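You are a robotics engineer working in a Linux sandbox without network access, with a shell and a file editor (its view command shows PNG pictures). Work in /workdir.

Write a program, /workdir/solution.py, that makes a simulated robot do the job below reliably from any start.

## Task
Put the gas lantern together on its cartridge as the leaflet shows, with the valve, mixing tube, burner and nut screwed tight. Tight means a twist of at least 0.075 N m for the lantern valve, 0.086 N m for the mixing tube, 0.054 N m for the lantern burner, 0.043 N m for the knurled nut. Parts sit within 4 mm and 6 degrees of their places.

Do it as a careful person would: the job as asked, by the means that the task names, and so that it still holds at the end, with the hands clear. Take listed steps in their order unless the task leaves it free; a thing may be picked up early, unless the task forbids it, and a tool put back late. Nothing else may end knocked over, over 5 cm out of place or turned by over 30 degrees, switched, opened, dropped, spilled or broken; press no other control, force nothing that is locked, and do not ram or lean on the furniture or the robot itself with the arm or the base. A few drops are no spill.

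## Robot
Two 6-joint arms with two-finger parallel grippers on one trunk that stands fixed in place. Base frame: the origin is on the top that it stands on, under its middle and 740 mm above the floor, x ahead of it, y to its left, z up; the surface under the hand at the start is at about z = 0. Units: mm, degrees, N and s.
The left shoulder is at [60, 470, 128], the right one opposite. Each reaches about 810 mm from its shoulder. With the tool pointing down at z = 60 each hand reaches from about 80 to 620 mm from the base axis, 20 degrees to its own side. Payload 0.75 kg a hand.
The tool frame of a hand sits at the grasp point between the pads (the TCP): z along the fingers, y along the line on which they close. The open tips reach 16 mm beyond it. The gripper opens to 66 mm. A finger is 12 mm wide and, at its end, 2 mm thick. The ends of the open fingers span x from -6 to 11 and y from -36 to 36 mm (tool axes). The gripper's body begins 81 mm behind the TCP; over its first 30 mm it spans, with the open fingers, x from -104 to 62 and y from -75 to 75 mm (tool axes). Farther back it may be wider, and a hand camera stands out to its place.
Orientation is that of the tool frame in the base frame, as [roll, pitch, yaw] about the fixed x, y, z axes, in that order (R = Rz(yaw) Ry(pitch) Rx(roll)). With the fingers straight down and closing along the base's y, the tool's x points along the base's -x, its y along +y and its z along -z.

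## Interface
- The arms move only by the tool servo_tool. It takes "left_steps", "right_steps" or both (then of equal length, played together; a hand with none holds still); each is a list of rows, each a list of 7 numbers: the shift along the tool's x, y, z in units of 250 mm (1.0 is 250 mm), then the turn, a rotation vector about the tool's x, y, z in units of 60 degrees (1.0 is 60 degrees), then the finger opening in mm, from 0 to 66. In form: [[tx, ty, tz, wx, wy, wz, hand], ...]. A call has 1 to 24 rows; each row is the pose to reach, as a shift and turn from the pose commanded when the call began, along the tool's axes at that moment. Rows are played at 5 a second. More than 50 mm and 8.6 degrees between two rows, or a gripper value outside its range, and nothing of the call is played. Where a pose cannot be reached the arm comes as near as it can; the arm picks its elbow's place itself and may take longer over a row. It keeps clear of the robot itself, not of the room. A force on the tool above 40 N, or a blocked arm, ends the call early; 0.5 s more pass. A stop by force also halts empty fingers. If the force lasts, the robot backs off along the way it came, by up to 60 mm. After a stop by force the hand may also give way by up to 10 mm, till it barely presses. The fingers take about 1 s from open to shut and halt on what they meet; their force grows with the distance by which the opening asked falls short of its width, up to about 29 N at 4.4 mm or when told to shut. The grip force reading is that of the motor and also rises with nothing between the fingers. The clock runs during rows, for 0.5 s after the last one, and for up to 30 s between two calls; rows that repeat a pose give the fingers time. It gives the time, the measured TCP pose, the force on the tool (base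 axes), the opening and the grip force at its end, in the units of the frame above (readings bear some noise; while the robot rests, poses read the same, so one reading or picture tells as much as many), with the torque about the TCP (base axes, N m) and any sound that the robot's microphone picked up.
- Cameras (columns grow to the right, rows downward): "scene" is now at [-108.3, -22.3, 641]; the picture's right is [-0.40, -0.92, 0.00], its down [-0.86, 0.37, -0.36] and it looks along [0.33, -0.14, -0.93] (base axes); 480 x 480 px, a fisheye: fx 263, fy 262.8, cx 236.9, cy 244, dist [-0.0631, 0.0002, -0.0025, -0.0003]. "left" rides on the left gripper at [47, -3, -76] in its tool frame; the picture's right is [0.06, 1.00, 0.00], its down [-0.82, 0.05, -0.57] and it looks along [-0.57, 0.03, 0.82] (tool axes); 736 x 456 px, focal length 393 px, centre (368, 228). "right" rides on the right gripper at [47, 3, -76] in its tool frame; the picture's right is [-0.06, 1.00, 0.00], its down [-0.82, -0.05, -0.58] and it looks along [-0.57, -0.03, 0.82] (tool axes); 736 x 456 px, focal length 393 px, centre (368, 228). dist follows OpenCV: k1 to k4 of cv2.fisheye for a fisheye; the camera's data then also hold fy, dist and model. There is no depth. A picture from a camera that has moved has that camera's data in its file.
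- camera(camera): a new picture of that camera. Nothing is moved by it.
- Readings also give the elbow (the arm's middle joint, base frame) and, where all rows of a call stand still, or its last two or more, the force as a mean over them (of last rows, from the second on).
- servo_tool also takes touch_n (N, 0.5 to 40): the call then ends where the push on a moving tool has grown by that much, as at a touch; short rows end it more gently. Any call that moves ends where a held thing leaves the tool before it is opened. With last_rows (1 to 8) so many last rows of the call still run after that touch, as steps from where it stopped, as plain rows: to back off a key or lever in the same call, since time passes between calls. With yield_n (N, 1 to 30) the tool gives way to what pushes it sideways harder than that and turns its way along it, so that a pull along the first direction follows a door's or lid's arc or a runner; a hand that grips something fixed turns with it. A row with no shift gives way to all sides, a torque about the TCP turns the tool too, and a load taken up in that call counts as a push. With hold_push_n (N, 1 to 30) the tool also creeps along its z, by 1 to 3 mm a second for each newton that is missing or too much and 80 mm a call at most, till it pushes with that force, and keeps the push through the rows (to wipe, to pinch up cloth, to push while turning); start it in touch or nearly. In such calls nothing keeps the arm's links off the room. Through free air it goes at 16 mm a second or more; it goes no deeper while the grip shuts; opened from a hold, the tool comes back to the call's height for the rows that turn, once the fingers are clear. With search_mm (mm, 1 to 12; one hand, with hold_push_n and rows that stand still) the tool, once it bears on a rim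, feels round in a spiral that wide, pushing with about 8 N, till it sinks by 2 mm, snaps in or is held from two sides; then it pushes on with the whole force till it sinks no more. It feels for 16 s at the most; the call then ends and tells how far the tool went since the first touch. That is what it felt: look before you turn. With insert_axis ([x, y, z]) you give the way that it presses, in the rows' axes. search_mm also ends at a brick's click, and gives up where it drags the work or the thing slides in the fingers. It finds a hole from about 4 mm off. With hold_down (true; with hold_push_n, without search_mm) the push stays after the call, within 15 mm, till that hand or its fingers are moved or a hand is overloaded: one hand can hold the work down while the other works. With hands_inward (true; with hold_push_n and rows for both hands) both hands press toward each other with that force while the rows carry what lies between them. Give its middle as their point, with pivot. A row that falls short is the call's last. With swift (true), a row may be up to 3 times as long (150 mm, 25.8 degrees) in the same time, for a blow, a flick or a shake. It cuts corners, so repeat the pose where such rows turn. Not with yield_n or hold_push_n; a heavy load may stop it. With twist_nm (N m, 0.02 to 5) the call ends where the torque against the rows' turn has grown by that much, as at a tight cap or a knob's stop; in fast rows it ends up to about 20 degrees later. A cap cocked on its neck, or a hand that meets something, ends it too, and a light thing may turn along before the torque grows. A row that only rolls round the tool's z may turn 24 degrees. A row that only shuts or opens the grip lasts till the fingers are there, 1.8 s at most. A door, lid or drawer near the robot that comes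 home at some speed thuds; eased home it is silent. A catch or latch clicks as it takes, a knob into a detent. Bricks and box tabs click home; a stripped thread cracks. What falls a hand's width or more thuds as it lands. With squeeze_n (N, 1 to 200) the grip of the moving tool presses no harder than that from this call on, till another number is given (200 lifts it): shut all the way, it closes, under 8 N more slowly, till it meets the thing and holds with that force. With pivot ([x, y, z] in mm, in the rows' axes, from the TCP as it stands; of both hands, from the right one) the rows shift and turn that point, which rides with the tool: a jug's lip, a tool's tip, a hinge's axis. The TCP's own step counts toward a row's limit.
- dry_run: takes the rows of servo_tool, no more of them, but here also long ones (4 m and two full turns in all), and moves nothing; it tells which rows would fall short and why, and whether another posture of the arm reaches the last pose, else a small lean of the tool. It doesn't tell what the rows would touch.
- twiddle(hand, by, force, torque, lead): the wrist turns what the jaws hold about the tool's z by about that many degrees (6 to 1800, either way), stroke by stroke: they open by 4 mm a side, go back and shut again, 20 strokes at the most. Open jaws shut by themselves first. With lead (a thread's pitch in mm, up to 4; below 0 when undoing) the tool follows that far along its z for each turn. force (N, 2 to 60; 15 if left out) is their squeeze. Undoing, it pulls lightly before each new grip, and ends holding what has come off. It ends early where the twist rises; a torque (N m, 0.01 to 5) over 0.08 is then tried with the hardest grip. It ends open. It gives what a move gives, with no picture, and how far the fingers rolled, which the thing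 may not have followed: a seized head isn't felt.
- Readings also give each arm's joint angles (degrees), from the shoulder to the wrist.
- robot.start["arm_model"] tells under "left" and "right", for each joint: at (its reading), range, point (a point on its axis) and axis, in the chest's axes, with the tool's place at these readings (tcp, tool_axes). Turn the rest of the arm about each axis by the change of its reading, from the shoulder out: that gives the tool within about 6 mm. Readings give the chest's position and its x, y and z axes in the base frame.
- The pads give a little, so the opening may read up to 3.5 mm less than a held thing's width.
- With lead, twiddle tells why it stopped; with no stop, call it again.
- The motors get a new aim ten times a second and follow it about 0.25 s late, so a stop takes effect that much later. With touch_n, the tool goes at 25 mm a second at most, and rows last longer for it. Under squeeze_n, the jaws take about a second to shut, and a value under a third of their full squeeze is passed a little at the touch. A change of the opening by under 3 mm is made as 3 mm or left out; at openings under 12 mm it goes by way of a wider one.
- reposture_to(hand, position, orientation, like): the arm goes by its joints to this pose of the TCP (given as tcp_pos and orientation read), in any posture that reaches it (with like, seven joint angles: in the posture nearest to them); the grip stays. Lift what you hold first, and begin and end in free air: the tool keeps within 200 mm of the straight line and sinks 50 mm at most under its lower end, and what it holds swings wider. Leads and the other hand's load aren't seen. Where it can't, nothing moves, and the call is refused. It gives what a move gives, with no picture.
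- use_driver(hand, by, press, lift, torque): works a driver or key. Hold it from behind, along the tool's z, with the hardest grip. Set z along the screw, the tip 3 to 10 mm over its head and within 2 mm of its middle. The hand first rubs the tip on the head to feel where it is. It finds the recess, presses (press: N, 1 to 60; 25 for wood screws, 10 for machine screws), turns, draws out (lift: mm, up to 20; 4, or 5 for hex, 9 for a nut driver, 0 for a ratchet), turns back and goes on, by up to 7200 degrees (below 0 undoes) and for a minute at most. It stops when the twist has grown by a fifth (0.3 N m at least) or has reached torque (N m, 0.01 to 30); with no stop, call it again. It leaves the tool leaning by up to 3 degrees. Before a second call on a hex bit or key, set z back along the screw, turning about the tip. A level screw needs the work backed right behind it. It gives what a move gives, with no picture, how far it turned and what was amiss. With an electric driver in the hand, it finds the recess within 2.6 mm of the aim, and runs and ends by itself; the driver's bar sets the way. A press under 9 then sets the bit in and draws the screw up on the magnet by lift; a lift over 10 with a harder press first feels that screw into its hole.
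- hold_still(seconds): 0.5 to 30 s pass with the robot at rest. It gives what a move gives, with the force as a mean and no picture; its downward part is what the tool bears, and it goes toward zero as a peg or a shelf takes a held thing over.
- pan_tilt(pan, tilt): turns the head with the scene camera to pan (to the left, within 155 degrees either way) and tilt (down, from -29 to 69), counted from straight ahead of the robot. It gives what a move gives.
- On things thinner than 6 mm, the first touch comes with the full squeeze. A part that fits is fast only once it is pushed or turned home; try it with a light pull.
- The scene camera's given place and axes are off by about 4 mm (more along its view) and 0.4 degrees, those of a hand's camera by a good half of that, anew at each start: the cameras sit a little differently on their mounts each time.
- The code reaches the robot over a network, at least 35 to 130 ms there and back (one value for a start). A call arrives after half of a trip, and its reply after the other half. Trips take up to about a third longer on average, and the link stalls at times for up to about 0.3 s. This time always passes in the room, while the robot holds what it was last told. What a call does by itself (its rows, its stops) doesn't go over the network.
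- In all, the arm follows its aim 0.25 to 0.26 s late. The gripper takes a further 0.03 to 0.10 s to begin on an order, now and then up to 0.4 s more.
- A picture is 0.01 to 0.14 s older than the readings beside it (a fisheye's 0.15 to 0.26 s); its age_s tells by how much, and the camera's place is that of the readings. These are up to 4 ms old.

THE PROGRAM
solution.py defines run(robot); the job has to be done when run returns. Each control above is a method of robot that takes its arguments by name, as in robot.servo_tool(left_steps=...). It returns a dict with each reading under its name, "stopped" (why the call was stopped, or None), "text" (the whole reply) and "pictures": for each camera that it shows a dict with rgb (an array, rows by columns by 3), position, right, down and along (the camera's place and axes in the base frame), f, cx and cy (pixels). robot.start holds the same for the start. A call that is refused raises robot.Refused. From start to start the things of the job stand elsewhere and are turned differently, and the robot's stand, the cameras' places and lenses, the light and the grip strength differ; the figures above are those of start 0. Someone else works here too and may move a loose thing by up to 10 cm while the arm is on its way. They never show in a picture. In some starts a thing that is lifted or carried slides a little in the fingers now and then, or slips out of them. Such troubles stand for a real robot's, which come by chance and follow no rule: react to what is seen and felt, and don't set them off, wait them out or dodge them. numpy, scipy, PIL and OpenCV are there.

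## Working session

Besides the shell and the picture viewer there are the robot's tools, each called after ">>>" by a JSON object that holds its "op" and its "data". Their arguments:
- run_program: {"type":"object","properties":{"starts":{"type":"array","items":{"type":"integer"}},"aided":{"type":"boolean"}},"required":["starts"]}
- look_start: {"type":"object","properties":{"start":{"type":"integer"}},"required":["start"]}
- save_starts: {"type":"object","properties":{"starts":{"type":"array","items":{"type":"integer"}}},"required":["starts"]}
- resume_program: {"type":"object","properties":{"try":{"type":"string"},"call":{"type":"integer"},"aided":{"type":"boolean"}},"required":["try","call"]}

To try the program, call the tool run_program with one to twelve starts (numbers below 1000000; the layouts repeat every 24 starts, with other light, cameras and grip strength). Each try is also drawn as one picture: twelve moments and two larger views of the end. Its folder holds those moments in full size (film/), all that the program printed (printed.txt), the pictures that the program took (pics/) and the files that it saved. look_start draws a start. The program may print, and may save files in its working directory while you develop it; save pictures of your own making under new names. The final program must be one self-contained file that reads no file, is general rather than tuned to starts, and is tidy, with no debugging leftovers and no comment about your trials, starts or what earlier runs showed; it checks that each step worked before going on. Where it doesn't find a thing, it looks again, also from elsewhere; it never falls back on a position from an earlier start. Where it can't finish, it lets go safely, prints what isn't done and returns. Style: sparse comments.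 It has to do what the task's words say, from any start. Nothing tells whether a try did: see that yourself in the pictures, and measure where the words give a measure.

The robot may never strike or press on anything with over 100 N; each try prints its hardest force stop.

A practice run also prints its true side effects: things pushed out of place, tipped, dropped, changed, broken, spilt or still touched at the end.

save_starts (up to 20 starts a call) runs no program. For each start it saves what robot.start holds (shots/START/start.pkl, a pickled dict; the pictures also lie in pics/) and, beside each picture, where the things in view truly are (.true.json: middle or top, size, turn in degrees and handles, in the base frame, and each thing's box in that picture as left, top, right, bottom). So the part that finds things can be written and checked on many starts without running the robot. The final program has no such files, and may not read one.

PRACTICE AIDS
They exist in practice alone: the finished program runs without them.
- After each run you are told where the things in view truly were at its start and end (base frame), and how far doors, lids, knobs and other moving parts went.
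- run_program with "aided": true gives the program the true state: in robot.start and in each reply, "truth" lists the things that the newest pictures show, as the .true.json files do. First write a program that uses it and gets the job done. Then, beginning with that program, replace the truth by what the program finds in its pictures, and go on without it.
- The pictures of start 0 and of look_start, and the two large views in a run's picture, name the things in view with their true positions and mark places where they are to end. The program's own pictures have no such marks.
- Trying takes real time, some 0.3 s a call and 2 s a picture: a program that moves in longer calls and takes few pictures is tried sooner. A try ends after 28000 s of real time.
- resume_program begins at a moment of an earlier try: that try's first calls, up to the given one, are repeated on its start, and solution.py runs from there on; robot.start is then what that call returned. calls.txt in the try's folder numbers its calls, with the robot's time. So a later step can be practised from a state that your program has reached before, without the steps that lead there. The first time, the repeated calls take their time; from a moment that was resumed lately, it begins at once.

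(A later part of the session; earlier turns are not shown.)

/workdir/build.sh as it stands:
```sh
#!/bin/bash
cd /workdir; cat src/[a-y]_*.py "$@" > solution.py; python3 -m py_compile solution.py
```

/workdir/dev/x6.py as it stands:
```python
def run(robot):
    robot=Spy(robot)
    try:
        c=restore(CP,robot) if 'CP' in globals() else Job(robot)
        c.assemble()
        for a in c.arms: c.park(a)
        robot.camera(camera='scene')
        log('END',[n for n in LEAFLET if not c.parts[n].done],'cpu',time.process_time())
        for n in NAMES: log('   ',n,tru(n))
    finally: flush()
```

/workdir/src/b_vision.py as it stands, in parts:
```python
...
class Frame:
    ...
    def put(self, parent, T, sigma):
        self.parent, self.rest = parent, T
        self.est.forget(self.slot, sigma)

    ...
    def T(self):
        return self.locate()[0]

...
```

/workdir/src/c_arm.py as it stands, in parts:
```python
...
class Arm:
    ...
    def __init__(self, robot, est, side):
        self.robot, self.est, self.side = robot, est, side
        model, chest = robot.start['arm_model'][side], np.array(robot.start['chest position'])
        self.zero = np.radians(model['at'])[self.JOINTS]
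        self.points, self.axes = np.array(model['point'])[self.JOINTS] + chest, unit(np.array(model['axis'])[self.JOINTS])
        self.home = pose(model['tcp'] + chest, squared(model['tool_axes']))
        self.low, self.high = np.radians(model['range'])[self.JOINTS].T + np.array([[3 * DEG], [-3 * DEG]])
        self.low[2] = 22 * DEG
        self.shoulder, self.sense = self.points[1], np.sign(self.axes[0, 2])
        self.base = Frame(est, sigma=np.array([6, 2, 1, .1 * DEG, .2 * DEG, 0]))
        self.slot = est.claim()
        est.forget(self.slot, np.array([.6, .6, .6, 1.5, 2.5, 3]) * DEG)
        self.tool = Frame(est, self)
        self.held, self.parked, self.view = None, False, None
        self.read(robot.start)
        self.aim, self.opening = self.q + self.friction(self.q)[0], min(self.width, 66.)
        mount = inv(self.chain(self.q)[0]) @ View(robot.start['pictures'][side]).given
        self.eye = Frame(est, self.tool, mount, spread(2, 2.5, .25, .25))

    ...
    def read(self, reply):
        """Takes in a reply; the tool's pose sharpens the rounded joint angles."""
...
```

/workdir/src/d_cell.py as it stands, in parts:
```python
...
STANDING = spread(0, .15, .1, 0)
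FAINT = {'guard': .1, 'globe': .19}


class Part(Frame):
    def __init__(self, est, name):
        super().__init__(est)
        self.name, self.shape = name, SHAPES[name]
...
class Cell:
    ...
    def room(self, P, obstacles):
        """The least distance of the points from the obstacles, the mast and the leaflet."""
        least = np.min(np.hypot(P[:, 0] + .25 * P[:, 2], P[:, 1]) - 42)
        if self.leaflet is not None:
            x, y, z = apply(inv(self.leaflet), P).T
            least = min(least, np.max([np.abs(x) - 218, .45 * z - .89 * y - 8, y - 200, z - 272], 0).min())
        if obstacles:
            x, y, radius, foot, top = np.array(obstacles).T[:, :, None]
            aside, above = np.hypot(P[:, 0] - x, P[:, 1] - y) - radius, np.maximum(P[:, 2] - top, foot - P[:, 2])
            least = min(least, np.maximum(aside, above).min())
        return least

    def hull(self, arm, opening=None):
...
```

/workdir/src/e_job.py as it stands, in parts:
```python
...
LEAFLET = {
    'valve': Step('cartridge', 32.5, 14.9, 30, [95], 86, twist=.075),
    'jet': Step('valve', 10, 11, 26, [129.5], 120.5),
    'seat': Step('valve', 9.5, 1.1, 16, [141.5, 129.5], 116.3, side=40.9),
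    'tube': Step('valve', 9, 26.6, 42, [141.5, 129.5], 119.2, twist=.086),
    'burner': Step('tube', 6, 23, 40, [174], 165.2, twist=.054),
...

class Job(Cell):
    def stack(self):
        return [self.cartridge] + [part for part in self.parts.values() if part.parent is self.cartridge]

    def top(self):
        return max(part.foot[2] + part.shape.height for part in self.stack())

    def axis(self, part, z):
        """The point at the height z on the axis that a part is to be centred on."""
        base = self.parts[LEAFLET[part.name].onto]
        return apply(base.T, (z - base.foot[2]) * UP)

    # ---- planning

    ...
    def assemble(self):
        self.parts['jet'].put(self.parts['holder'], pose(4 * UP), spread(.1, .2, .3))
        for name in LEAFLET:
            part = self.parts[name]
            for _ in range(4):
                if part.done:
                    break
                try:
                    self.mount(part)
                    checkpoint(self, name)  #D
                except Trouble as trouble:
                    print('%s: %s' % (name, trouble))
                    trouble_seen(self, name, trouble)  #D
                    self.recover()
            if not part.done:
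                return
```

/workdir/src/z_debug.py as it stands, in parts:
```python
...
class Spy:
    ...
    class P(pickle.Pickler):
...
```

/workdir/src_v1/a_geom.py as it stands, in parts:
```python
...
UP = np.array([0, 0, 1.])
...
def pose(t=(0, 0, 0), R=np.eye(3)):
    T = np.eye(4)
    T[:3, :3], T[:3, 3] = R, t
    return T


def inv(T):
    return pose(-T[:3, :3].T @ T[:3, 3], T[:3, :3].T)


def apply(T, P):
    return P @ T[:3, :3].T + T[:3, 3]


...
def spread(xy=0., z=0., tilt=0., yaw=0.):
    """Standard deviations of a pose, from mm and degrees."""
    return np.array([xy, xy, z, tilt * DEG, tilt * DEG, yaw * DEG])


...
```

```bash
cd /workdir; python3 - <<'E'
import re
p='src/d_cell.py'; s=open(p).read()
s=s.replace("""        least = np.min(np.hypot(P[:, 0] + .25 * P[:, 2], P[:, 1]) - 42)
        if self.leaflet is not None:
            x, y, z = apply(inv(self.leaflet), P).T
            least = min(least, np.max([np.abs(x) - 218, .45 * z - .89 * y - 8, y - 200, z - 272], 0).min())
        if obstacles:
            x, y, radius, foot, top = np.array(obstacles).T[:, :, None]
            aside, above = np.hypot(P[:, 0] - x, P[:, 1] - y) - radius, np.maximum(P[:, 2] - top, foot - P[:, 2])
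            least = min(least, np.maximum(aside, above).min())
        return least
""","""        x, y, radius, foot, top = np.array([MAST_FOOT, *obstacles]).T[:, :, None]
        aside, above = np.hypot(P[:, 0] - x, P[:, 1] - y) - radius, np.maximum(P[:, 2] - top, foot - P[:, 2])
        least = min(np.maximum(aside, above).min(), np.hypot(P[:, 0] + .25 * P[:, 2], P[:, 1]).min() - 28)
        if self.leaflet is not None:
            x, y, z = apply(inv(self.leaflet), P).T
            least = min(least, np.max([np.abs(x) - 218, .45 * z - .89 * y - 8, y - 200, z - 272], 0).min())
        return least
""")
s=s.replace("""FAINT = {'guard': .1, 'globe': .19}
""","""FAINT = {'guard': .1, 'globe': .19}
MAST_FOOT = (0, 0, 42, 0, 80)
TIERS = {'cartridge': [(76, 10), (57, 62), (42, 78), (18, 86), (5, 95)], 'valve': [(36, 26), (16, 30), (8, 44)],
         'holder': [(31, 12), (7, 25)], 'tube': [(14, 28), (7, 55)], 'burner': [(12, 19), (7, 94)],
         'shield': [(33, 3), (11, 14)], 'hood': [(47, 5), (32, 9), (18, 25)]}
""")
i=s.rindex("\n\nTIERS = ")
s=s[:i]
open(p,'w').write(s)
p='src/e_job.py'; s=open(p).read()
s=s.replace("""        self.parts['jet'].put(self.parts['holder'], pose(4 * UP), spread(.1, .2, .3))
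        for name in LEAFLET:""","""        for name in LEAFLET:""")
s=s.replace("""class Job(Cell):
    def stack""","""class Job(Cell):
    def __init__(self, robot):
        super().__init__(robot)
        self.parts['jet'].put(self.parts['holder'], pose(4 * UP), spread(.1, .2, .3))

    def stack""")
open(p,'w').write(s)
p='src/c_arm.py'; s=open(p).read()
s=s.replace("""        self.held, self.parked, self.view = None, False, None
""","""        self.held = self.grasp = self.heading = self.view = None
        self.parked = False
""")
open(p,'w').write(s)
E
tail -c 300 src/d_cell.py; ./build.sh src/z_debug.py dev/x6.py; cat dev/t5.py; time python3 dev/t5.py
```

```text
 lean * DEG)
                T = pose(point - R @ target, R)
                P = apply(T, hull)
                if self.room(P, obstacles) > 25 and P[:, 2].min() > 110 and arm.solve(T) is not None:
                    self.travel(arm, T, opening)
                    return True
        return False
exec(open('/workdir/dev/off.py').read())
import pickle
class Fake:
    def __init__(s,n): s.start=pickle.load(open('/workdir/shots/%d/start.pkl'%n,'rb'))
def truth(n):
    out={}
    for f in glob.glob('/workdir/shots/%d/**/*.true.json'%n,recursive=True):
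        j=json.load(open(f))
        for t in (j if isinstance(j,list) else j.get('things',j)): out[t['name']]=t
    return out
def setup(n):
    c=Job(Fake(n)); tr=truth(n)
    for name,p in c.parts.items():
        t=tr.get(NAMES[name])
        if t: p.put(None,pose(np.array(t['centre'])*[1,1,0],rot(t['yaw']*DEG*UP)),spread()); p.found=True
    cart=c.cartridge; t=tr['gas cartridge']; cart.put(None,pose(cart.foot+8*toward((t['yaw']-90)*DEG)),spread())
    t=tr.get('lantern leaflet',dict(yaw=-90,centre=[900,0,0])); a=t['yaw']*DEG
    c.leaflet=pose(np.array(t['centre'])*[1,1,0]-96*toward(a+np.pi/2),rot(a*UP))
    c.parts['jet'].put(c.parts['holder'],pose(4*UP),spread())
    return c
if __name__=='__main__':
  for n in range(24):
    c=setup(n); out=[]
    for name,step in LEAFLET.items():
        p=c.parts[name]
        if not p.found and name!='jet': out.append(name+'?'); continue
        try: pl=c.plan(p)
        except Trouble: pl=None
        out.append('%s:%s'%(name[:2],'%s%d'%(pl[0].side[0],pl[1]/DEG+.1) if pl else 'NONE%s'%p.foot[:2].round()))
        p.put(c.cartridge,pose(step.home*UP),spread()); p.found=True
    print(n,c.cartridge.foot[:2].round(),*out,flush=True)
0 [170.  -0.] va:l0 je:l0 se:l0 tu:l0 bu:l0 ma:l15 gu:l45 gl:r30 sh:r15 ho:r15 nu:r15
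1 [170.  -0.] va:l0 je:l15 se:l0 tu:l0 bu:l0 ma:l15 gu:r45 gl:r30 sh:r15 ho:r15 nu:r15
2 [170.  50.] va:l0 je:l0 se:l0 tu:l0 bu:l0 ma:l0 gu:l45 gl:r30 sh:l0 ho:r30 nu:r30
3 [170.  -0.] va:l0 je:l0 se:l0 tu:l0 bu:l0 ma:l15 gu:l45 gl:r30 sh:r15 ho:r15 nu:r15
4 [170.  -0.] va:l30 je:l0 se:l0 tu:l0 bu:l0 ma:l15 gu:l45 gl:r30 sh:r15 ho:r15 nu:r15
5 [170.  -0.] va:l0 je:l0 se:l0 tu:l0 bu:l0 ma:l15 gu:l45 gl:r30 sh:r15 ho:r15 nu:r15
6 [170.  -0.] va:l0 je:l15 se:l0 tu:l0 bu:l0 ma:l15 gu:l45 gl:r30 sh:r15 ho:r15 nu:r15
7 [170.  50.] va:r0 je:l0 se:l0 tu:l0 bu:l0 ma:l0 gu:l45 gl:r30 sh:l0 ho:r30 nu:r30
8 [170.  50.] va:l0 je:l0 se:l0 tu:l0 bu:l0 ma:l0 gu:l45 gl:r30 sh:l15 ho:r30 nu:l15
9 [170.  -0.] va:l30 je:l0 se:l0 tu:l0 bu:l0 ma:l15 gu:l45 gl:r30 sh:r30 ho:r15 nu:r15
10 [ 129. -100.] va:r0 je:r0 se:r0 tu:r0 bu:r0 ma:r0 gu:l45 gl:r45 sh:r0 ho:r30 nu:r0
11 [170.  -0.] va:l0 je:l0 se:l0 tu:l0 bu:l0 ma:l15 gu:l45 gl:r30 sh:r30 ho:r15 nu:r15
12 [170.  -0.] va:l0 je:l0 se:l0 tu:l0 bu:l0 ma:l15 gu:l45 gl:r30 sh:r15 ho:r15 nu:r45
13 [170.  -0.] va:l0 je:l0 se:l0 tu:l0 bu:l0 ma:l15 gu:l45 gl:r30 sh:r15 ho:r15 nu:r15
14 [170.  -0.] va:l0 je:l0 se:l0 tu:l0 bu:l0 ma:l15 gu:l45 gl:r30 sh:r15 ho:r15 nu:r15
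15 [170.  -0.] va:r0 je:l0 se:l0 tu:l0 bu:l0 ma:l15 gu:l45 gl:r30 sh:r15 ho:r15 nu:r30
16 [170.  -0.] va:l0 je:l15 se:l0 tu:l0 bu:l0 ma:l15 gu:l45 gl:r30 sh:r15 ho:r15 nu:r15
17 [170.  -0.] va:r0 je:l0 se:l0 tu:l0 bu:l0 ma:l15 gu:l45 gl:r30 sh:r15 ho:r15 nu:r15
18 [170.  -0.] va:l0 je:r0 se:l0 tu:l0 bu:l0 ma:l15 gu:r45 gl:r30 sh:l15 ho:r15 nu:r15
19 [170.  -0.] va:l0 je:l0 se:l0 tu:l0 bu:l0 ma:l15 gu:l45 gl:r30 sh:r15 ho:r15 nu:r15
20 [170.  -0.] va:l0 je:l15 se:l0 tu:l0 bu:l0 ma:l15 gu:l45 gl:r30 sh:r30 ho:r15 nu:r15
21 [170.  -0.] va:l0 je:l0 se:l0 tu:l0 bu:l0 ma:l15 gu:r45 gl:r30 sh:r15 ho:r15 nu:r15
22 [170.  -0.] va:l0 je:l0 se:l0 tu:l30 bu:l0 ma:l15 gu:l45 gl:r30 sh:r15 ho:r15 nu:r15
23 [170.  -0.] va:l0 je:l0 se:l0 tu:l0 bu:l0 ma:l15 gu:l45 gl:r30 sh:r15 ho:r15 nu:r15
real	2m17.401s
user	2m16.341s
sys	0m0.184s
```

```bash
cd /workdir; cat lg.sh; cat mont.py
```

```text
#!/bin/bash
# lg.sh run [from-pattern]
sed -n "/${2:-.}/,\$p" /workdir/runs/$1*/log.txt | sed 's/  */ /g; s/\[ /[/g; s/\.0,/,/g; s/\.0\]/]/g' | grep -v -E -- "${3:-->|poise}" | cut -c1-${4:-190}
import sys,cv2,numpy as np,glob
# mont.py run n1 n2 ... -> /tmp/m.jpg (overlay pictures by call number)
d=glob.glob('/workdir/runs/%s*'%sys.argv[1])[0]; ims=[]
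for n in sys.argv[2:]:
    im=cv2.imread('%s/v%03d.jpg'%(d,int(n)))
    if im is None: print('missing',n); continue
    if len(sys.argv)>3: im=cv2.resize(im,(736,456),interpolation=cv2.INTER_AREA)
    cv2.putText(im,n,(5,20),0,.7,(0,255,0),2); ims.append(im)
if len(ims)>1:
    while len(ims)%2: ims.append(ims[0]*0)
    ims=[np.vstack([np.hstack(ims[i:i+2]) for i in range(0,len(ims),2)])]
cv2.imwrite('/tmp/m.jpg',ims[0],[cv2.IMWRITE_JPEG_QUALITY,92])
```

>>> {"op": "run_program", "data": {"starts": [0,21], "aided": true}}

```text
start 0: the program crashed; ended at 142 s after 51 calls; force stops 0; side effects: lan valve is still touched; picture: runs/021_start0/film.png
truly, at the start (base frame, mm): globe seat middle [1.0, 225.0, 8.0], turned -90.0 degrees; mesh mantle middle [272.0, 276.0, 15.0], turned -87.0 degrees; wire guard middle [267.0, -214.0, 36.0], turned -82.0 degrees; glass globe middle [265.0, -318.0, 50.0], turned -88.0 degrees; heat shield middle [125.0, -134.0, 7.0], turned -90.0 degrees; lantern hood middle [150.0, -314.0, 13.0], turned -77.0 degrees; lantern valve middle [93.0, 201.0, 22.0], turned -87.0 degrees; mixing tube middle [265.0, 188.0, 28.0], turned -87.0 degrees; lantern burner middle [356.0, 257.0, 47.0], turned -89.0 degrees; knurled nut middle [13.0, -180.0, 10.0], turned -110.0 degrees; gas cartridge middle [178.0, 0.0, 48.0], turned -90.0 degrees; lantern leaflet middle [433.0, -369.0, 133.0], turned -89.0 degrees; jet holder middle [169.0, 204.0, 6.0], turned -77.0 degrees
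truly, at the end (base frame, mm): globe seat middle [1.0, 225.0, 8.0], turned -90.0 degrees; mesh mantle middle [272.0, 276.0, 15.0], turned -87.0 degrees; wire guard middle [267.0, -214.0, 36.0], turned -82.0 degrees; glass globe middle [265.0, -318.0, 50.0], turned -88.0 degrees; heat shield middle [125.0, -134.0, 7.0], turned -90.0 degrees; lantern hood middle [150.0, -314.0, 13.0], turned -77.0 degrees; lantern valve middle [127.0, 24.0, 130.0], turned -83.0 degrees; mixing tube middle [265.0, 188.0, 28.0], turned -87.0 degrees; knurled nut middle [13.0, -180.0, 10.0], turned -110.0 degrees; gas cartridge middle [178.0, 0.0, 48.0], turned -90.0 degrees; jet holder middle [169.0, 204.0, 6.0], turned -77.0 degrees; lantern leaflet middle [433.0, -369.0, 133.0], turned -89.0 degrees
Traceback (most recent call last):
  File "solution.py", line 1504, in run
    c.assemble()
    ~~~~~~~~~~^^
  File "solution.py", line 1410, in assemble
    self.mount(part)
    ~~~~~~~~~~^^^^^^
  File "solution.py", line 1377, in mount
    self.lower(arm, part, arm.heading)
    ~~~~~~~~~~^^^^^^^^^^^^^^^^^^^^^^^^
  File "solution.py", line 1241, in lower
    show(self, arm, 'vantage %s %s' % (held, lantern))  #D
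    ~~~~^^^^^^^^^^^^^^^^^^^^^^^^^^^^^^^^^^^^^^^^^^^^^^
  File "solution.py", line 1493, in show
    f=arm.held.foot-c.axis(0) if arm.held else arm.at(arm.q)[:3,3]-c.axis(0)
                    ~~~~~~^^^
TypeError: Job.axis() missing 1 required positional argument: 'z'

start 21: the program crashed; ended at 134 s after 51 calls; force stops 0; side effects: lan valve is still touched; picture: runs/021_start21/film.png
truly, at the start (base frame, mm): globe seat middle [80.0, 293.0, 8.0], turned -64.0 degrees; mesh mantle middle [295.0, 290.0, 15.0], turned -59.0 degrees; wire guard middle [263.0, -171.0, 36.0], turned -87.0 degrees; glass globe middle [281.0, -306.0, 50.0], turned -86.0 degrees; heat shield middle [175.0, -139.0, 7.0], turned -90.0 degrees; lantern hood middle [55.0, -270.0, 13.0], turned -95.0 degrees; lantern valve middle [55.0, 177.0, 22.0], turned -71.0 degrees; mixing tube middle [281.0, 71.0, 28.0], turned -99.0 degrees; lantern burner middle [383.0, 183.0, 47.0], turned -107.0 degrees; knurled nut middle [149.0, -241.0, 10.0], turned -85.0 degrees; lantern leaflet middle [447.0, -197.0, 133.0], turned -84.0 degrees; gas cartridge middle [178.0, 0.0, 48.0], turned -90.0 degrees; jet holder middle [128.0, 188.0, 6.0], turned -99.0 degrees
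truly, at the end (base frame, mm): globe seat middle [80.0, 293.0, 8.0], turned -64.0 degrees; mesh mantle middle [295.0, 290.0, 15.0], turned -59.0 degrees; wire guard middle [263.0, -171.0, 36.0], turned -87.0 degrees; glass globe middle [281.0, -306.0, 50.0], turned -86.0 degrees; heat shield middle [175.0, -139.0, 7.0], turned -90.0 degrees; lantern hood middle [55.0, -270.0, 13.0], turned -95.0 degrees; lantern valve middle [129.0, 20.0, 129.0], turned -58.0 degrees; mixing tube middle [281.0, 71.0, 28.0], turned -99.0 degrees; knurled nut middle [149.0, -241.0, 10.0], turned -85.0 degrees; gas cartridge middle [178.0, 0.0, 48.0], turned -90.0 degrees; jet holder middle [128.0, 188.0, 6.0], turned -99.0 degrees; lantern leaflet middle [447.0, -197.0, 133.0], turned -84.0 degrees
Traceback (most recent call last):
  File "solution.py", line 1504, in run
    c.assemble()
    ~~~~~~~~~~^^
  File "solution.py", line 1410, in assemble
    self.mount(part)
    ~~~~~~~~~~^^^^^^
  File "solution.py", line 1377, in mount
    self.lower(arm, part, arm.heading)
    ~~~~~~~~~~^^^^^^^^^^^^^^^^^^^^^^^^
  File "solution.py", line 1241, in lower
    show(self, arm, 'vantage %s %s' % (held, lantern))  #D
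    ~~~~^^^^^^^^^^^^^^^^^^^^^^^^^^^^^^^^^^^^^^^^^^^^^^
  File "solution.py", line 1493, in show
    f=arm.held.foot-c.axis(0) if arm.held else arm.at(arm.q)[:3,3]-c.axis(0)
                    ~~~~~~^^^
TypeError: Job.axis() missing 1 required positional argument: 'z'
```

```bash
cd /workdir; sed -i 's/f=arm.held.foot-c.axis(0) if arm.held else arm.at(arm.q)\[:3,3\]-c.axis(0)/f=(arm.held.foot if arm.held else arm.at(arm.q)[:3,3])-c.cartridge.foot/' src/z_debug.py; grep -n "cartridge.foot" src/z_debug.py; ./build.sh src/z_debug.py dev/x6.py; python3 -m pyflakes solution.py 2>&1 | head; ./lg.sh 021_start0 plan
```

```text
76:    f=(arm.held.foot if arm.held else arm.at(arm.q)[:3,3])-c.cartridge.foot
python3.13: No module named pyflakes
[36] plan valve 42.2 left [0. -80.52 -76.48]
[36] travel spare 59 via 0
[37] travel spare 14 via 0
[39] fit valve score 0.68 n 282 share 1.00 d 194 (0.1s)
[39] fit holder score 0.75 n 225 share 0.99 d 208 (0.0s)
[41] fit valve score 0.65 n 352 share 1.00 d 155 (0.1s)
[47] closed [0.26 -0.12 -0.4 ] width 15.1
[49] fit valve score 0.72 n 230 share 0.60 d 135 (0.2s)
[49] held True [0.19 0.01 48.03] [-0.26 -0.08] width 15.1 T([93, 203] z[32, 76] y-87.0 t0 @49)
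[49] CHECKPOINT valve_held
[49] vantage 0.47 [-32.97 24.37 0. ]
[49] travel spare -1 via 1
[51] fit valve score 0.69 n 230 share 0.60 d 135 (0.1s)
[51] fit cartridge score 0.70 n 367 share 0.74 d 249 (0.1s)
```

>>> {"op": "run_program", "data": {"starts": [0,21], "aided": true}}

```text
start 0: the program ran to its end; ended at 1063 s after 497 calls; force stops 0; side effects: none; picture: runs/022_start0/film.png
truly, at the start (base frame, mm): globe seat middle [1.0, 225.0, 8.0], turned -90.0 degrees; mesh mantle middle [272.0, 276.0, 15.0], turned -87.0 degrees; wire guard middle [267.0, -214.0, 36.0], turned -82.0 degrees; glass globe middle [265.0, -318.0, 50.0], turned -88.0 degrees; heat shield middle [125.0, -134.0, 7.0], turned -90.0 degrees; lantern hood middle [150.0, -314.0, 13.0], turned -77.0 degrees; lantern valve middle [93.0, 201.0, 22.0], turned -87.0 degrees; mixing tube middle [265.0, 188.0, 28.0], turned -87.0 degrees; lantern burner middle [356.0, 257.0, 47.0], turned -89.0 degrees; knurled nut middle [13.0, -180.0, 10.0], turned -110.0 degrees; gas cartridge middle [178.0, 0.0, 48.0], turned -90.0 degrees; lantern leaflet middle [433.0, -369.0, 133.0], turned -89.0 degrees; jet holder middle [169.0, 204.0, 6.0], turned -77.0 degrees
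truly, at the end (base frame, mm): globe seat middle [170.0, -1.0, 124.0], turned -64.0 degrees; mesh mantle middle [170.0, 0.0, 199.0], turned -128.0 degrees; wire guard middle [169.0, -3.0, 155.0], turned -89.0 degrees; glass globe middle [170.0, -1.0, 169.0], turned -47.0 degrees; heat shield middle [125.0, -134.0, 7.0], turned -90.0 degrees; lantern hood middle [150.0, -314.0, 13.0], turned -77.0 degrees; mixing tube middle [170.0, -1.0, 147.0], turned -85.0 degrees; lantern burner middle [170.0, -1.0, 212.0], turned -130.0 degrees; knurled nut middle [13.0, -180.0, 10.0], turned -110.0 degrees; lantern leaflet middle [433.0, -369.0, 133.0], turned -89.0 degrees; jet holder middle [169.0, 204.0, 6.0], turned -77.0 degrees
tube: it is not where it was
shield: it was not found
shield: it was not found
shield: it was not found
shield: it was not found

start 21: the program ran to its end; ended at 362 s after 171 calls; force stops 0; side effects: none; picture: runs/022_start21/film.png
truly, at the start (base frame, mm): globe seat middle [80.0, 293.0, 8.0], turned -64.0 degrees; mesh mantle middle [295.0, 290.0, 15.0], turned -59.0 degrees; wire guard middle [263.0, -171.0, 36.0], turned -87.0 degrees; glass globe middle [281.0, -306.0, 50.0], turned -86.0 degrees; heat shield middle [175.0, -139.0, 7.0], turned -90.0 degrees; lantern hood middle [55.0, -270.0, 13.0], turned -95.0 degrees; lantern valve middle [55.0, 177.0, 22.0], turned -71.0 degrees; mixing tube middle [281.0, 71.0, 28.0], turned -99.0 degrees; lantern burner middle [383.0, 183.0, 47.0], turned -107.0 degrees; knurled nut middle [149.0, -241.0, 10.0], turned -85.0 degrees; lantern leaflet middle [447.0, -197.0, 133.0], turned -84.0 degrees; gas cartridge middle [178.0, 0.0, 48.0], turned -90.0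 degrees; jet holder middle [128.0, 188.0, 6.0], turned -99.0 degrees
truly, at the end (base frame, mm): gas jet middle [173.0, -3.0, 131.0], turned -107.0 degrees; globe seat middle [80.0, 293.0, 8.0], turned -64.0 degrees; mesh mantle middle [295.0, 290.0, 15.0], turned -59.0 degrees; wire guard middle [263.0, -171.0, 36.0], turned -87.0 degrees; glass globe middle [281.0, -306.0, 50.0], turned -86.0 degrees; heat shield middle [175.0, -139.0, 7.0], turned -90.0 degrees; lantern hood middle [55.0, -270.0, 13.0], turned -95.0 degrees; lantern valve middle [163.0, -5.0, 108.0], turned -77.0 degrees; mixing tube middle [281.0, 71.0, 28.0], turned -99.0 degrees; lantern burner middle [383.0, 183.0, 47.0], turned -107.0 degrees; knurled nut middle [149.0, -241.0, 10.0], turned -85.0 degrees; lantern leaflet middle [447.0, -197.0, 133.0], turned -84.0 degrees; jet holder middle [128.0, 189.0, 6.0], turned -99.0 degrees
seat: it was not found
seat: it was not found
seat: it was not found
seat: it was not found
```

```bash
cd /workdir; for d in runs/022_start0 runs/022_start21; do ls -l --time-style=full-iso $d | sort -k7 | sed -n '2p;$p'; done; ./lg.sh 022_start0 . 'fit|->|poise|travel|stroke' 200 | head -150
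```

```text
-rw-r--r-- 1 agent agent  10911 1970-01-01 00:00:00.000000000 +0000 calls.txt
drwxr-xr-x 2 agent agent   4096 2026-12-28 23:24:24.954306265 +0000 film
-rw-r--r-- 1 agent agent   3626 1970-01-01 00:00:00.000000000 +0000 calls.txt
drwxr-xr-x 2 agent agent   4096 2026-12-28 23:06:18.306266549 +0000 film
[36] left off [0.27 -0.05 -0.33 -1.56 -0.88 1.35] sd [0.48 0.15 0.18 0.08 0.17 0.15] base [-3.61 0. -0.55 -0.01 0.22 0. ] eye [1.41 0.92 -1.74 -0.11 -0.27 -0.3 ] sd [0.1 0.12 0.09 0.04 0.05 0.06]
[36] right off [-0.25 -0.49 0.13 1.31 -0.25 3.01] sd [0.49 0.13 0.17 0.1 0.18 0.24] base [3.13 0.04 -0.15 0.08 0.27 0. ] eye [0.31 0.49 3.21 -0.25 0.07 0.04] sd [0.1 0.12 0.09 0.05 0.05 0.06]
[36] cartridge [172.89 0.94] T([178, 0] z[0, 95] y-90.0 t0 @36)
[36] valve [104.43 202.5 ] T([93, 201] z[0, 44] y-87.0 t0 @36)
[36] holder [171.01 204.85] T([169, 204] z[0, 12] y-77.0 t0 @36)
[36] seat [3.36 225.62] T([1, 225] z[0, 15] y-90.0 t0 @36)
[36] tube [266.75 188.74] T([265, 188] z[0, 55] y-87.0 t0 @36)
[36] burner [358.06 258.16] T([356, 257] z[0, 94] y-89.0 t0 @36)
[36] mantle [274.5 277.31] T([272, 276] z[0, 30] y-87.0 t0 @36)
[36] guard [269.64 -212.23] T([267, -214] z[0, 72] y-82.0 t0 @36)
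[36] globe [268.51 -315.82] T([265, -318] z[0, 100] y-88.0 t0 @36)
[36] shield MISSING T([125, -134] z[0, 14] y-90.0 t0 @36)
[36] hood [153.89 -313. ] T([150, -314] z[0, 25] y-77.0 t0 @36)
[36] nut [17.01 -179.26] T([13, -180] z[0, 20] y-110.0 t0 @36)
[36] plan valve 42.2 left [0. -80.57 -76.48]
[47] closed [-0.16 0.18 -0.34] width 15.1
[49] held True [0.13 0.05 47.94] [-0.17 -0.11] width 15.1 T([92, 204] z[33, 77] y-87.0 t0 @49)
[49] CHECKPOINT valve_held
[49] vantage 0.47 [-32.97 24.38 0. ]
[51] vantage True True foot [-33.45 24.55 106.94] lag1 -0.1 q6 1.5 Mz 0.04 w 15.1 in [0.12 0.05 47.94] [-0.15 -0.15] T([127, 23] z[107, 151] y-83.0 t0 @51)
[59] gate foot [0.15 0.01 90.01] lag1 -0.0 q6 -1.7 Mz -0.01 w 15.1
[60] rests foot [-0.02 -0.07 89.6 ] lag1 0.2 q6 -1.7 Mz 0.03 w 15.1
[67] now at [0.05 0.23 88.9 ] T([178, 4] z[89, 133] y115.0 t0 @67) T([178, 0] z[0, 95] y-90.0 t0 @67)
[73] closed [0.07 -0.76 2.9 ] width 15.1
[81] now at [-0.02 0.22 88.01] T([176, 8] z[88, 132] y143.0 t0 @81) T([178, 0] z[0, 95] y-90.0 t0 @81)
[86] closed [-0.15 0.35 0.89] width 14.9
[94] now at [-0.02 0.23 87.19] T([171, 9] z[87, 131] y173.0 t0 @94) T([178, 0] z[0, 95] y-90.0 t0 @94)
[98] closed [-0.22 0.54 2.68] width 14.9
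[101] REPLY servo_tool stopped in row 16 (left hand): the torque grew by the amount asked; the commanded pose is now the measured one []
[104] twist 0.20 foot [-0.1 0.48 86.28] lag1 1.2 q6 -88.0 Mz 0.18 w 14.9
[108] inspect [0.03 0.11 -0.33] [-0.09 0.12] T([161, -1] z[86, 130] y-83.0 t0 @108) T([179, 0] z[0, 95] y-90.0 t0 @108)
[108] CHECKPOINT valve
[111] left off [0.27 -0.07 -0.36 -1.62 -0.85 1.42] sd [0.48 0.11 0.13 0.06 0.12 0.11] base [-3.82 -0.15 -1.01 -0.03 0.2 0. ] eye [1.38 0.92 -1.84 -0.08 -0.23 -0.35] sd [0.07 0.08 0.07 0.03 0.03 0.05]
[111] right off [-0.24 -0.49 0.13 1.32 -0.25 3.01] sd [0.49 0.13 0.17 0.09 0.18 0.24] base [3.3 0.18 -0.13 0.07 0.29 0. ] eye [0.31 0.49 3.21 -0.25 0.07 0.04] sd [0.1 0.12 0.09 0.04 0.05 0.06]
[111] cartridge [173.05 0.82] T([179, 0] z[0, 95] y-90.0 t0 @108)
[111] holder [171.07 204.86] T([169, 204] z[0, 12] y-77.0 t0 @111)
[111] seat [3.53 225.42] T([1, 225] z[0, 15] y-90.0 t0 @111)
[111] tube [266.83 188.92] T([265, 188] z[0, 55] y-87.0 t0 @111)
[111] burner [357.96 258.46] T([356, 257] z[0, 94] y-89.0 t0 @111)
[111] mantle [274.41 277.47] T([272, 276] z[0, 30] y-87.0 t0 @111)
[111] guard [269.76 -212.03] T([267, -214] z[0, 72] y-82.0 t0 @111)
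[111] globe [268.66 -315.61] T([265, -318] z[0, 100] y-88.0 t0 @111)
[111] shield MISSING T([125, -134] z[0, 14] y-90.0 t0 @111)
[111] hood [154.03 -312.79] T([150, -314] z[0, 25] y-77.0 t0 @111)
[111] nut [17.11 -179.09] T([13, -180] z[0, 20] y-110.0 t0 @111)
[111] plan jet 42.6 left [0. 313.61 -76.46]
[123] closed [-0.05 -0.69 0.49] width 11.3
[125] held True [-0.62 0.09 27.35] [1.7 -0.3] width 11.3 T([168, 205] z[38, 59] y-76.0 t0 @125)
[125] CHECKPOINT jet_held
[125] vantage 1.04 [28.88 12.58 0. ]
[127] vantage True True foot [30.01 12.26 143.31] lag1 -0.4 q6 -5.3 Mz -0.03 w 11.3 in [-0.83 0.09 27.63] [1.94 -0.37] T([200, 13] z[144, 166] y-106.0 t2 @127)
[132] gate foot [0.61 -0.11 127.45] lag1 0.3 q6 -2.0 Mz -0.04 w 11.3
[136] gate foot [0.36 -0.33 127.02] lag1 0.2 q6 -2.0 Mz 0.0 w 11.3
[137] rests foot [0.6 -0.87 118.86] lag1 -0.1 q6 -2.0 Mz 0.01 w 11.3
[141] inspect [-0.07 -0.09 -0.3 ] [-0.18 -0.08] T([170, 0] z[120, 141] y-106.0 t0 @141) T([179, 0] z[0, 95] y-90.0 t0 @141)
[141] CHECKPOINT jet
[143] left off [0.27 -0.09 -0.36 -1.65 -0.82 1.44] sd [0.44 0.11 0.11 0.05 0.1 0.09] base [-3.88 -0.22 -1.04 -0.04 0.23 0. ] eye [1.38 0.9 -1.84 -0.07 -0.23 -0.36] sd [0.07 0.08 0.07 0.03 0.03 0.04]
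[143] right off [-0.23 -0.49 0.13 1.32 -0.25 3.01] sd [0.48 0.13 0.17 0.09 0.18 0.24] base [3.35 0.25 -0.13 0.07 0.3 0. ] eye [0.31 0.49 3.21 -0.25 0.07 0.04] sd [0.1 0.12 0.09 0.04 0.05 0.06]
[143] cartridge [173.55 1.37] T([179, 0] z[0, 95] y-90.0 t0 @141)
[143] holder [171.1 205. ] T([169, 204] z[0, 12] y-77.0 t0 @143)
[143] seat [3.53 225.44] T([1, 225] z[0, 15] y-90.0 t0 @143)
[143] tube [266.79 189.08] T([265, 188] z[0, 55] y-87.0 t0 @143)
[143] burner [357.84 258.65] T([356, 257] z[0, 94] y-89.0 t0 @143)
[143] mantle [274.33 277.61] T([272, 276] z[0, 30] y-87.0 t0 @143)
[143] guard [269.83 -211.92] T([267, -214] z[0, 72] y-82.0 t0 @143)
[143] globe [268.73 -315.5 ] T([265, -318] z[0, 100] y-88.0 t0 @143)
[143] shield MISSING T([125, -134] z[0, 14] y-90.0 t0 @143)
[143] hood [154.09 -312.69] T([150, -314] z[0, 25] y-77.0 t0 @143)
[143] nut [17.13 -178.99] T([13, -180] z[0, 20] y-110.0 t0 @143)
[143] plan seat 43.7 left [0. -103. -76.41]
[153] closed [0.15 -0.32 0.14] width 0.7
[155] held True [1.52 -40.19 26.62] [-0.26 -1.03] width 0.7 T([3, 229] z[31, 48] y-92.0 t1 @155)
[155] CHECKPOINT seat_held
[155] vantage 1.03 [-66.77 -4.19 0. ]
[157] vantage True True foot [-66.51 -4.64 153.33] lag1 -0.2 q6 0.9 Mz 0.02 w 0.7 in [1.55 -40.06 26.79] [-0.26 -1.43] T([104, -4] z[153, 169] y-65.0 t0 @157)
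[165] gate foot [-0.72 -0.91 135.89] lag1 -0.1 q6 -7.0 Mz -0.03 w 0.7
[168] gate foot [-0.21 -0.47 125.62] lag1 0.1 q6 -7.1 Mz -0.04 w 0.7
[169] rests foot [-0.05 -0.11 115.73] lag1 0.1 q6 -7.1 Mz 0.0 w 0.7
[173] inspect [-0.34 -0.09 0.14] [-0.1 0.02] T([170, 0] z[116, 131] y-65.0 t0 @173) T([179, 0] z[0, 95] y-90.0 t0 @173)
[173] CHECKPOINT seat
[175] left off [0.21 -0.1 -0.41 -1.65 -0.8 1.4 ] sd [0.35 0.1 0.1 0.04 0.09 0.08] base [-4.14 -0.21 -1.34 -0.02 0.25 0. ] eye [1.39 0.88 -1.87 -0.07 -0.23 -0.38] sd [0.06 0.07 0.06 0.02 0.03 0.04]
[175] right off [-0.25 -0.49 0.13 1.32 -0.25 3.01] sd [0.48 0.13 0.17 0.09 0.18 0.24] base [3.52 0.24 -0.13 0.06 0.31 0. ] eye [0.31 0.49 3.21 -0.25 0.07 0.04] sd [0.1 0.12 0.09 0.04 0.05 0.06]
[175] cartridge [173.61 1.29] T([179, 0] z[0, 95] y-90.0 t0 @173)
[175] holder [171.25 204.94] T([169, 204] z[0, 12] y-77.0 t0 @175)
[175] tube [266.96 189.1 ] T([265, 188] z[0, 55] y-87.0 t0 @175)
[175] burner [357.98 258.78] T([356, 257] z[0, 94] y-89.0 t0 @175)
[175] mantle [274.45 277.63] T([272, 276] z[0, 30] y-87.0 t0 @175)
[175] guard [270.06 -211.99] T([267, -214] z[0, 72] y-82.0 t0 @175)
[175] globe [268.93 -315.57] T([265, -318] z[0, 100] y-88.0 t0 @175)
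[175] shield MISSING T([125, -134] z[0, 14] y-90.0 t0 @175)
[175] hood [154.3 -312.72] T([150, -314] z[0, 25] y-77.0 t0 @175)
[175] nut [17.38 -178.98] T([13, -180] z[0, 20] y-110.0 t0 @175)
[175] plan tube 43.7 left [0. -53.63 -76.4 ]
[178] TROUBLE tube it is not where it was < assemble mount take straddle w [41.8, 66]
[179] truth T([315, 209] z[0, 55] y-87.0 t0 @179) T([179, 0] z[0, 95] y-90.0 t0 @179)
[183] left off [0.22 -0.09 -0.42 -1.65 -0.79 1.41] sd [0.35 0.1 0.1 0.04 0.09 0.08] base [-4.11 -0.2 -1.35 -0.02 0.25 0. ] eye [1.4 0.88 -1.89 -0.08 -0.23 -0.37] sd [0.06 0.07 0.06 0.02 0.03 0.04]
[183] right off [-0.25 -0.49 0.13 1.32 -0.25 3.01] sd [0.48 0.13 0.17 0.09 0.18 0.24] base [3.5 0.23 -0.13 0.06 0.31 0. ] eye [0.31 0.49 3.21 -0.25 0.07 0.04] sd [0.1 0.12 0.09 0.04 0.05 0.06]
[183] cartridge [173.58 1.28] T([179, 0] z[0, 95] y-90.0 t0 @183)
[183] holder [171.24 204.94] T([169, 204] z[0, 12] y-77.0 t0 @183)
[183] tube [317.16 210.45] T([315, 209] z[0, 55] y-87.0 t0 @183)
[183] burner [357.97 258.76] T([356, 257] z[0, 94] y-89.0 t0 @183)
[183] mantle [274.42 277.64] T([272, 276] z[0, 30] y-87.0 t0 @183)
[183] guard [270.03 -212. ] T([267, -214] z[0, 72] y-82.0 t0 @183)
[183] globe [268.91 -315.57] T([265, -318] z[0, 100] y-88.0 t0 @183)
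[183] shield MISSING T([125, -134] z[0, 14] y-90.0 t0 @183)
[183] hood [154.28 -312.73] T([150, -314] z[0, 25] y-77.0 t0 @183)
[183] nut [17.36 -178.99] T([13, -180] z[0, 20] y-110.0 t0 @183)
[183] plan tube 31.4 left [0. -90.28 -76.4 ]
[195] closed [-0.18 0.22 0.55] width 26.9
[197] held True [-0.06 -0.03 25.11] [0.41 -0.07] width 26.9 T([314, 210] z[33, 88] y-87.0 t0 @197)
[197] CHECKPOINT tube_held
[197] vantage 1.08 [-38.67 -2.43 0. ]
[199] vantage True True foot [-38.44 -1.72 162.1 ] lag1 -1.7 q6 2.6 Mz 0.02 w 26.9 in [-0.01 -0.03 25.07] [0.39 -0.08] T([132, -1] z[161, 217] y-73.0 t0 @199)
[205] gate foot [-0.31 -0.75 136.61] lag1 -0.0 q6 -1.6 Mz 0.0 w 26.9
[208] gate foot [0.1 -0.27 128.27] lag1 0.5 q6 -1.9 Mz 0.0 w 26.9
[212] gate foot [0.06 -0.07 125.42] lag1 0.1 q6 -1.8 Mz 0.01 w 26.9
[213] rests foot [-0.35 0.66 122.38] lag1 0.1 q6 -1.8 Mz 0.0 w 26.9
[220] now at [-0.05 -0.11 121.89] T([170, 0] z[122, 177] y128.0 t0 @220) T([179, 0] z[0, 95] y-90.0 t0 @220)
[225] closed [-0.22 0.48 0.8 ] width 26.9
[233] now at [-0.05 -0.11 121.2 ] T([170, 0] z[121, 176] y159.0 t0 @233) T([179, 0] z[0, 95] y-90.0 t0 @233)
[238] closed [0.03 -0.21 -0.26] width 26.9
[246] now at [-0.05 -0.01 120.13] T([170, 0] z[120, 175] y-163.0 t0 @246) T([179, 0] z[0, 95] y-90.0 t0 @246)
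[251] closed [0.2 -0.11 -0.57] width 26.4
[254] REPLY servo_tool stopped in row 21 (left hand): the torque grew by the amount asked; the commanded pose is now the measured one []
[257] twist 0.11 foot [0.46 0.61 118.9 ] lag1 1.1 q6 -112.5 Mz 0.11 w 26.4
[259] twist 0.14 foot [0.38 0.57 118.9 ] lag1 1.1 q6 -113.5 Mz 0.13 w 26.4
[261] twist 0.17 foot [0.4 0.57 118.91] lag1 1.1 q6 -114.7 Mz 0.18 w 26.4
[263] twist 0.20 foot [0.45 0.51 118.85] lag1 1.0 q6 -116.2 Mz 0.13 w 26.4
[267] inspect [0.18 0.13 0.54] [-0.11 0.09] T([170, -1] z[119, 174] y-84.0 t0 @267) T([179, 0] z[0, 95] y-90.0 t0 @267)
[267] CHECKPOINT tube
[270] left off [0.24 -0.08 -0.44 -1.65 -0.73 1.46] sd [0.34 0.1 0.09 0.04 0.08 0.07] base [-4.04 -0.26 -1.26 -0.05 0.28 0. ] eye [1.42 0.89 -1.89 -0.08 -0.24 -0.37] sd [0.05 0.06 0.05 0.02 0.02 0.03]
[270] right off [-0.24 -0.5 0.13 1.32 -0.25 3.02] sd [0.48 0.13 0.17 0.09 0.17 0.24] base [3.47 0.29 -0.12 0.06 0.32 0. ] eye [0.31 0.49 3.21 -0.25 0.07 0.04] sd [0.1 0.12 0.09 0.04 0.05 0.06]
[270] cartridge [173.53 0.38] T([179, 0] z[0, 95] y-90.0 t0 @267)
[270] holder [171.23 205.02] T([169, 204] z[0, 12] y-77.0 t0 @270)
[270] burner [357.79 258.89] T([356, 257] z[0, 94] y-89.0 t0 @270)
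[270] mantle [274.3 277.74] T([272, 276] z[0, 30] y-87.0 t0 @270)
[270] guard [269.99 -211.88] T([267, -214] z[0, 72] y-82.0 t0 @270)
[270] globe [268.88 -315.45] T([265, -318] z[0, 100] y-88.0 t0 @270)
[270] shield MISSING T([125, -134] z[0, 14] y-90.0 t0 @270)
[270] hood [154.24 -312.62] T([150, -314] z[0, 25] y-77.0 t0 @270)
[270] nut [17.26 -178.89] T([13, -180] z[0, 20] y-110.0 t0 @270)
[270] plan burner 43.7 left [0. -35.35 -76.39]
[282] closed [0.29 -0.4 0.13] width 23.0
[284] held True [0.16 -0.06 21.7 ] [0.1 -0. ] width 23.0 T([354, 258] z[32, 126] y-89.0 t1 @284)
[284] CHECKPOINT burner_held
[284] vantage 1.15 [-36.83 -2.33 0. ]
[286] vantage True True foot [-35.98 -1.76 189.3 ] lag1 -2.3 q6 2.5 Mz -0.02 w 23.0 in [0.19 -0.05 21.62] [0.05 -0.01] T([134, -2] z[189, 283] y-130.0 t0 @286)
[292] gate foot [-0.25 0.01 168.28] lag1 -0.1 q6 -1.8 Mz -0.01 w 23.0
[293] rests foot [-0.27 0.15 168.15] lag1 0.1 q6 -1.8 Mz -0.01 w 23.0
[300] now at [-0.07 -0.08 168.94] T([170, -1] z[168, 262] y71.0 t0 @300) T([178, -1] z[0, 95] y-89.0 t0 @300)
```

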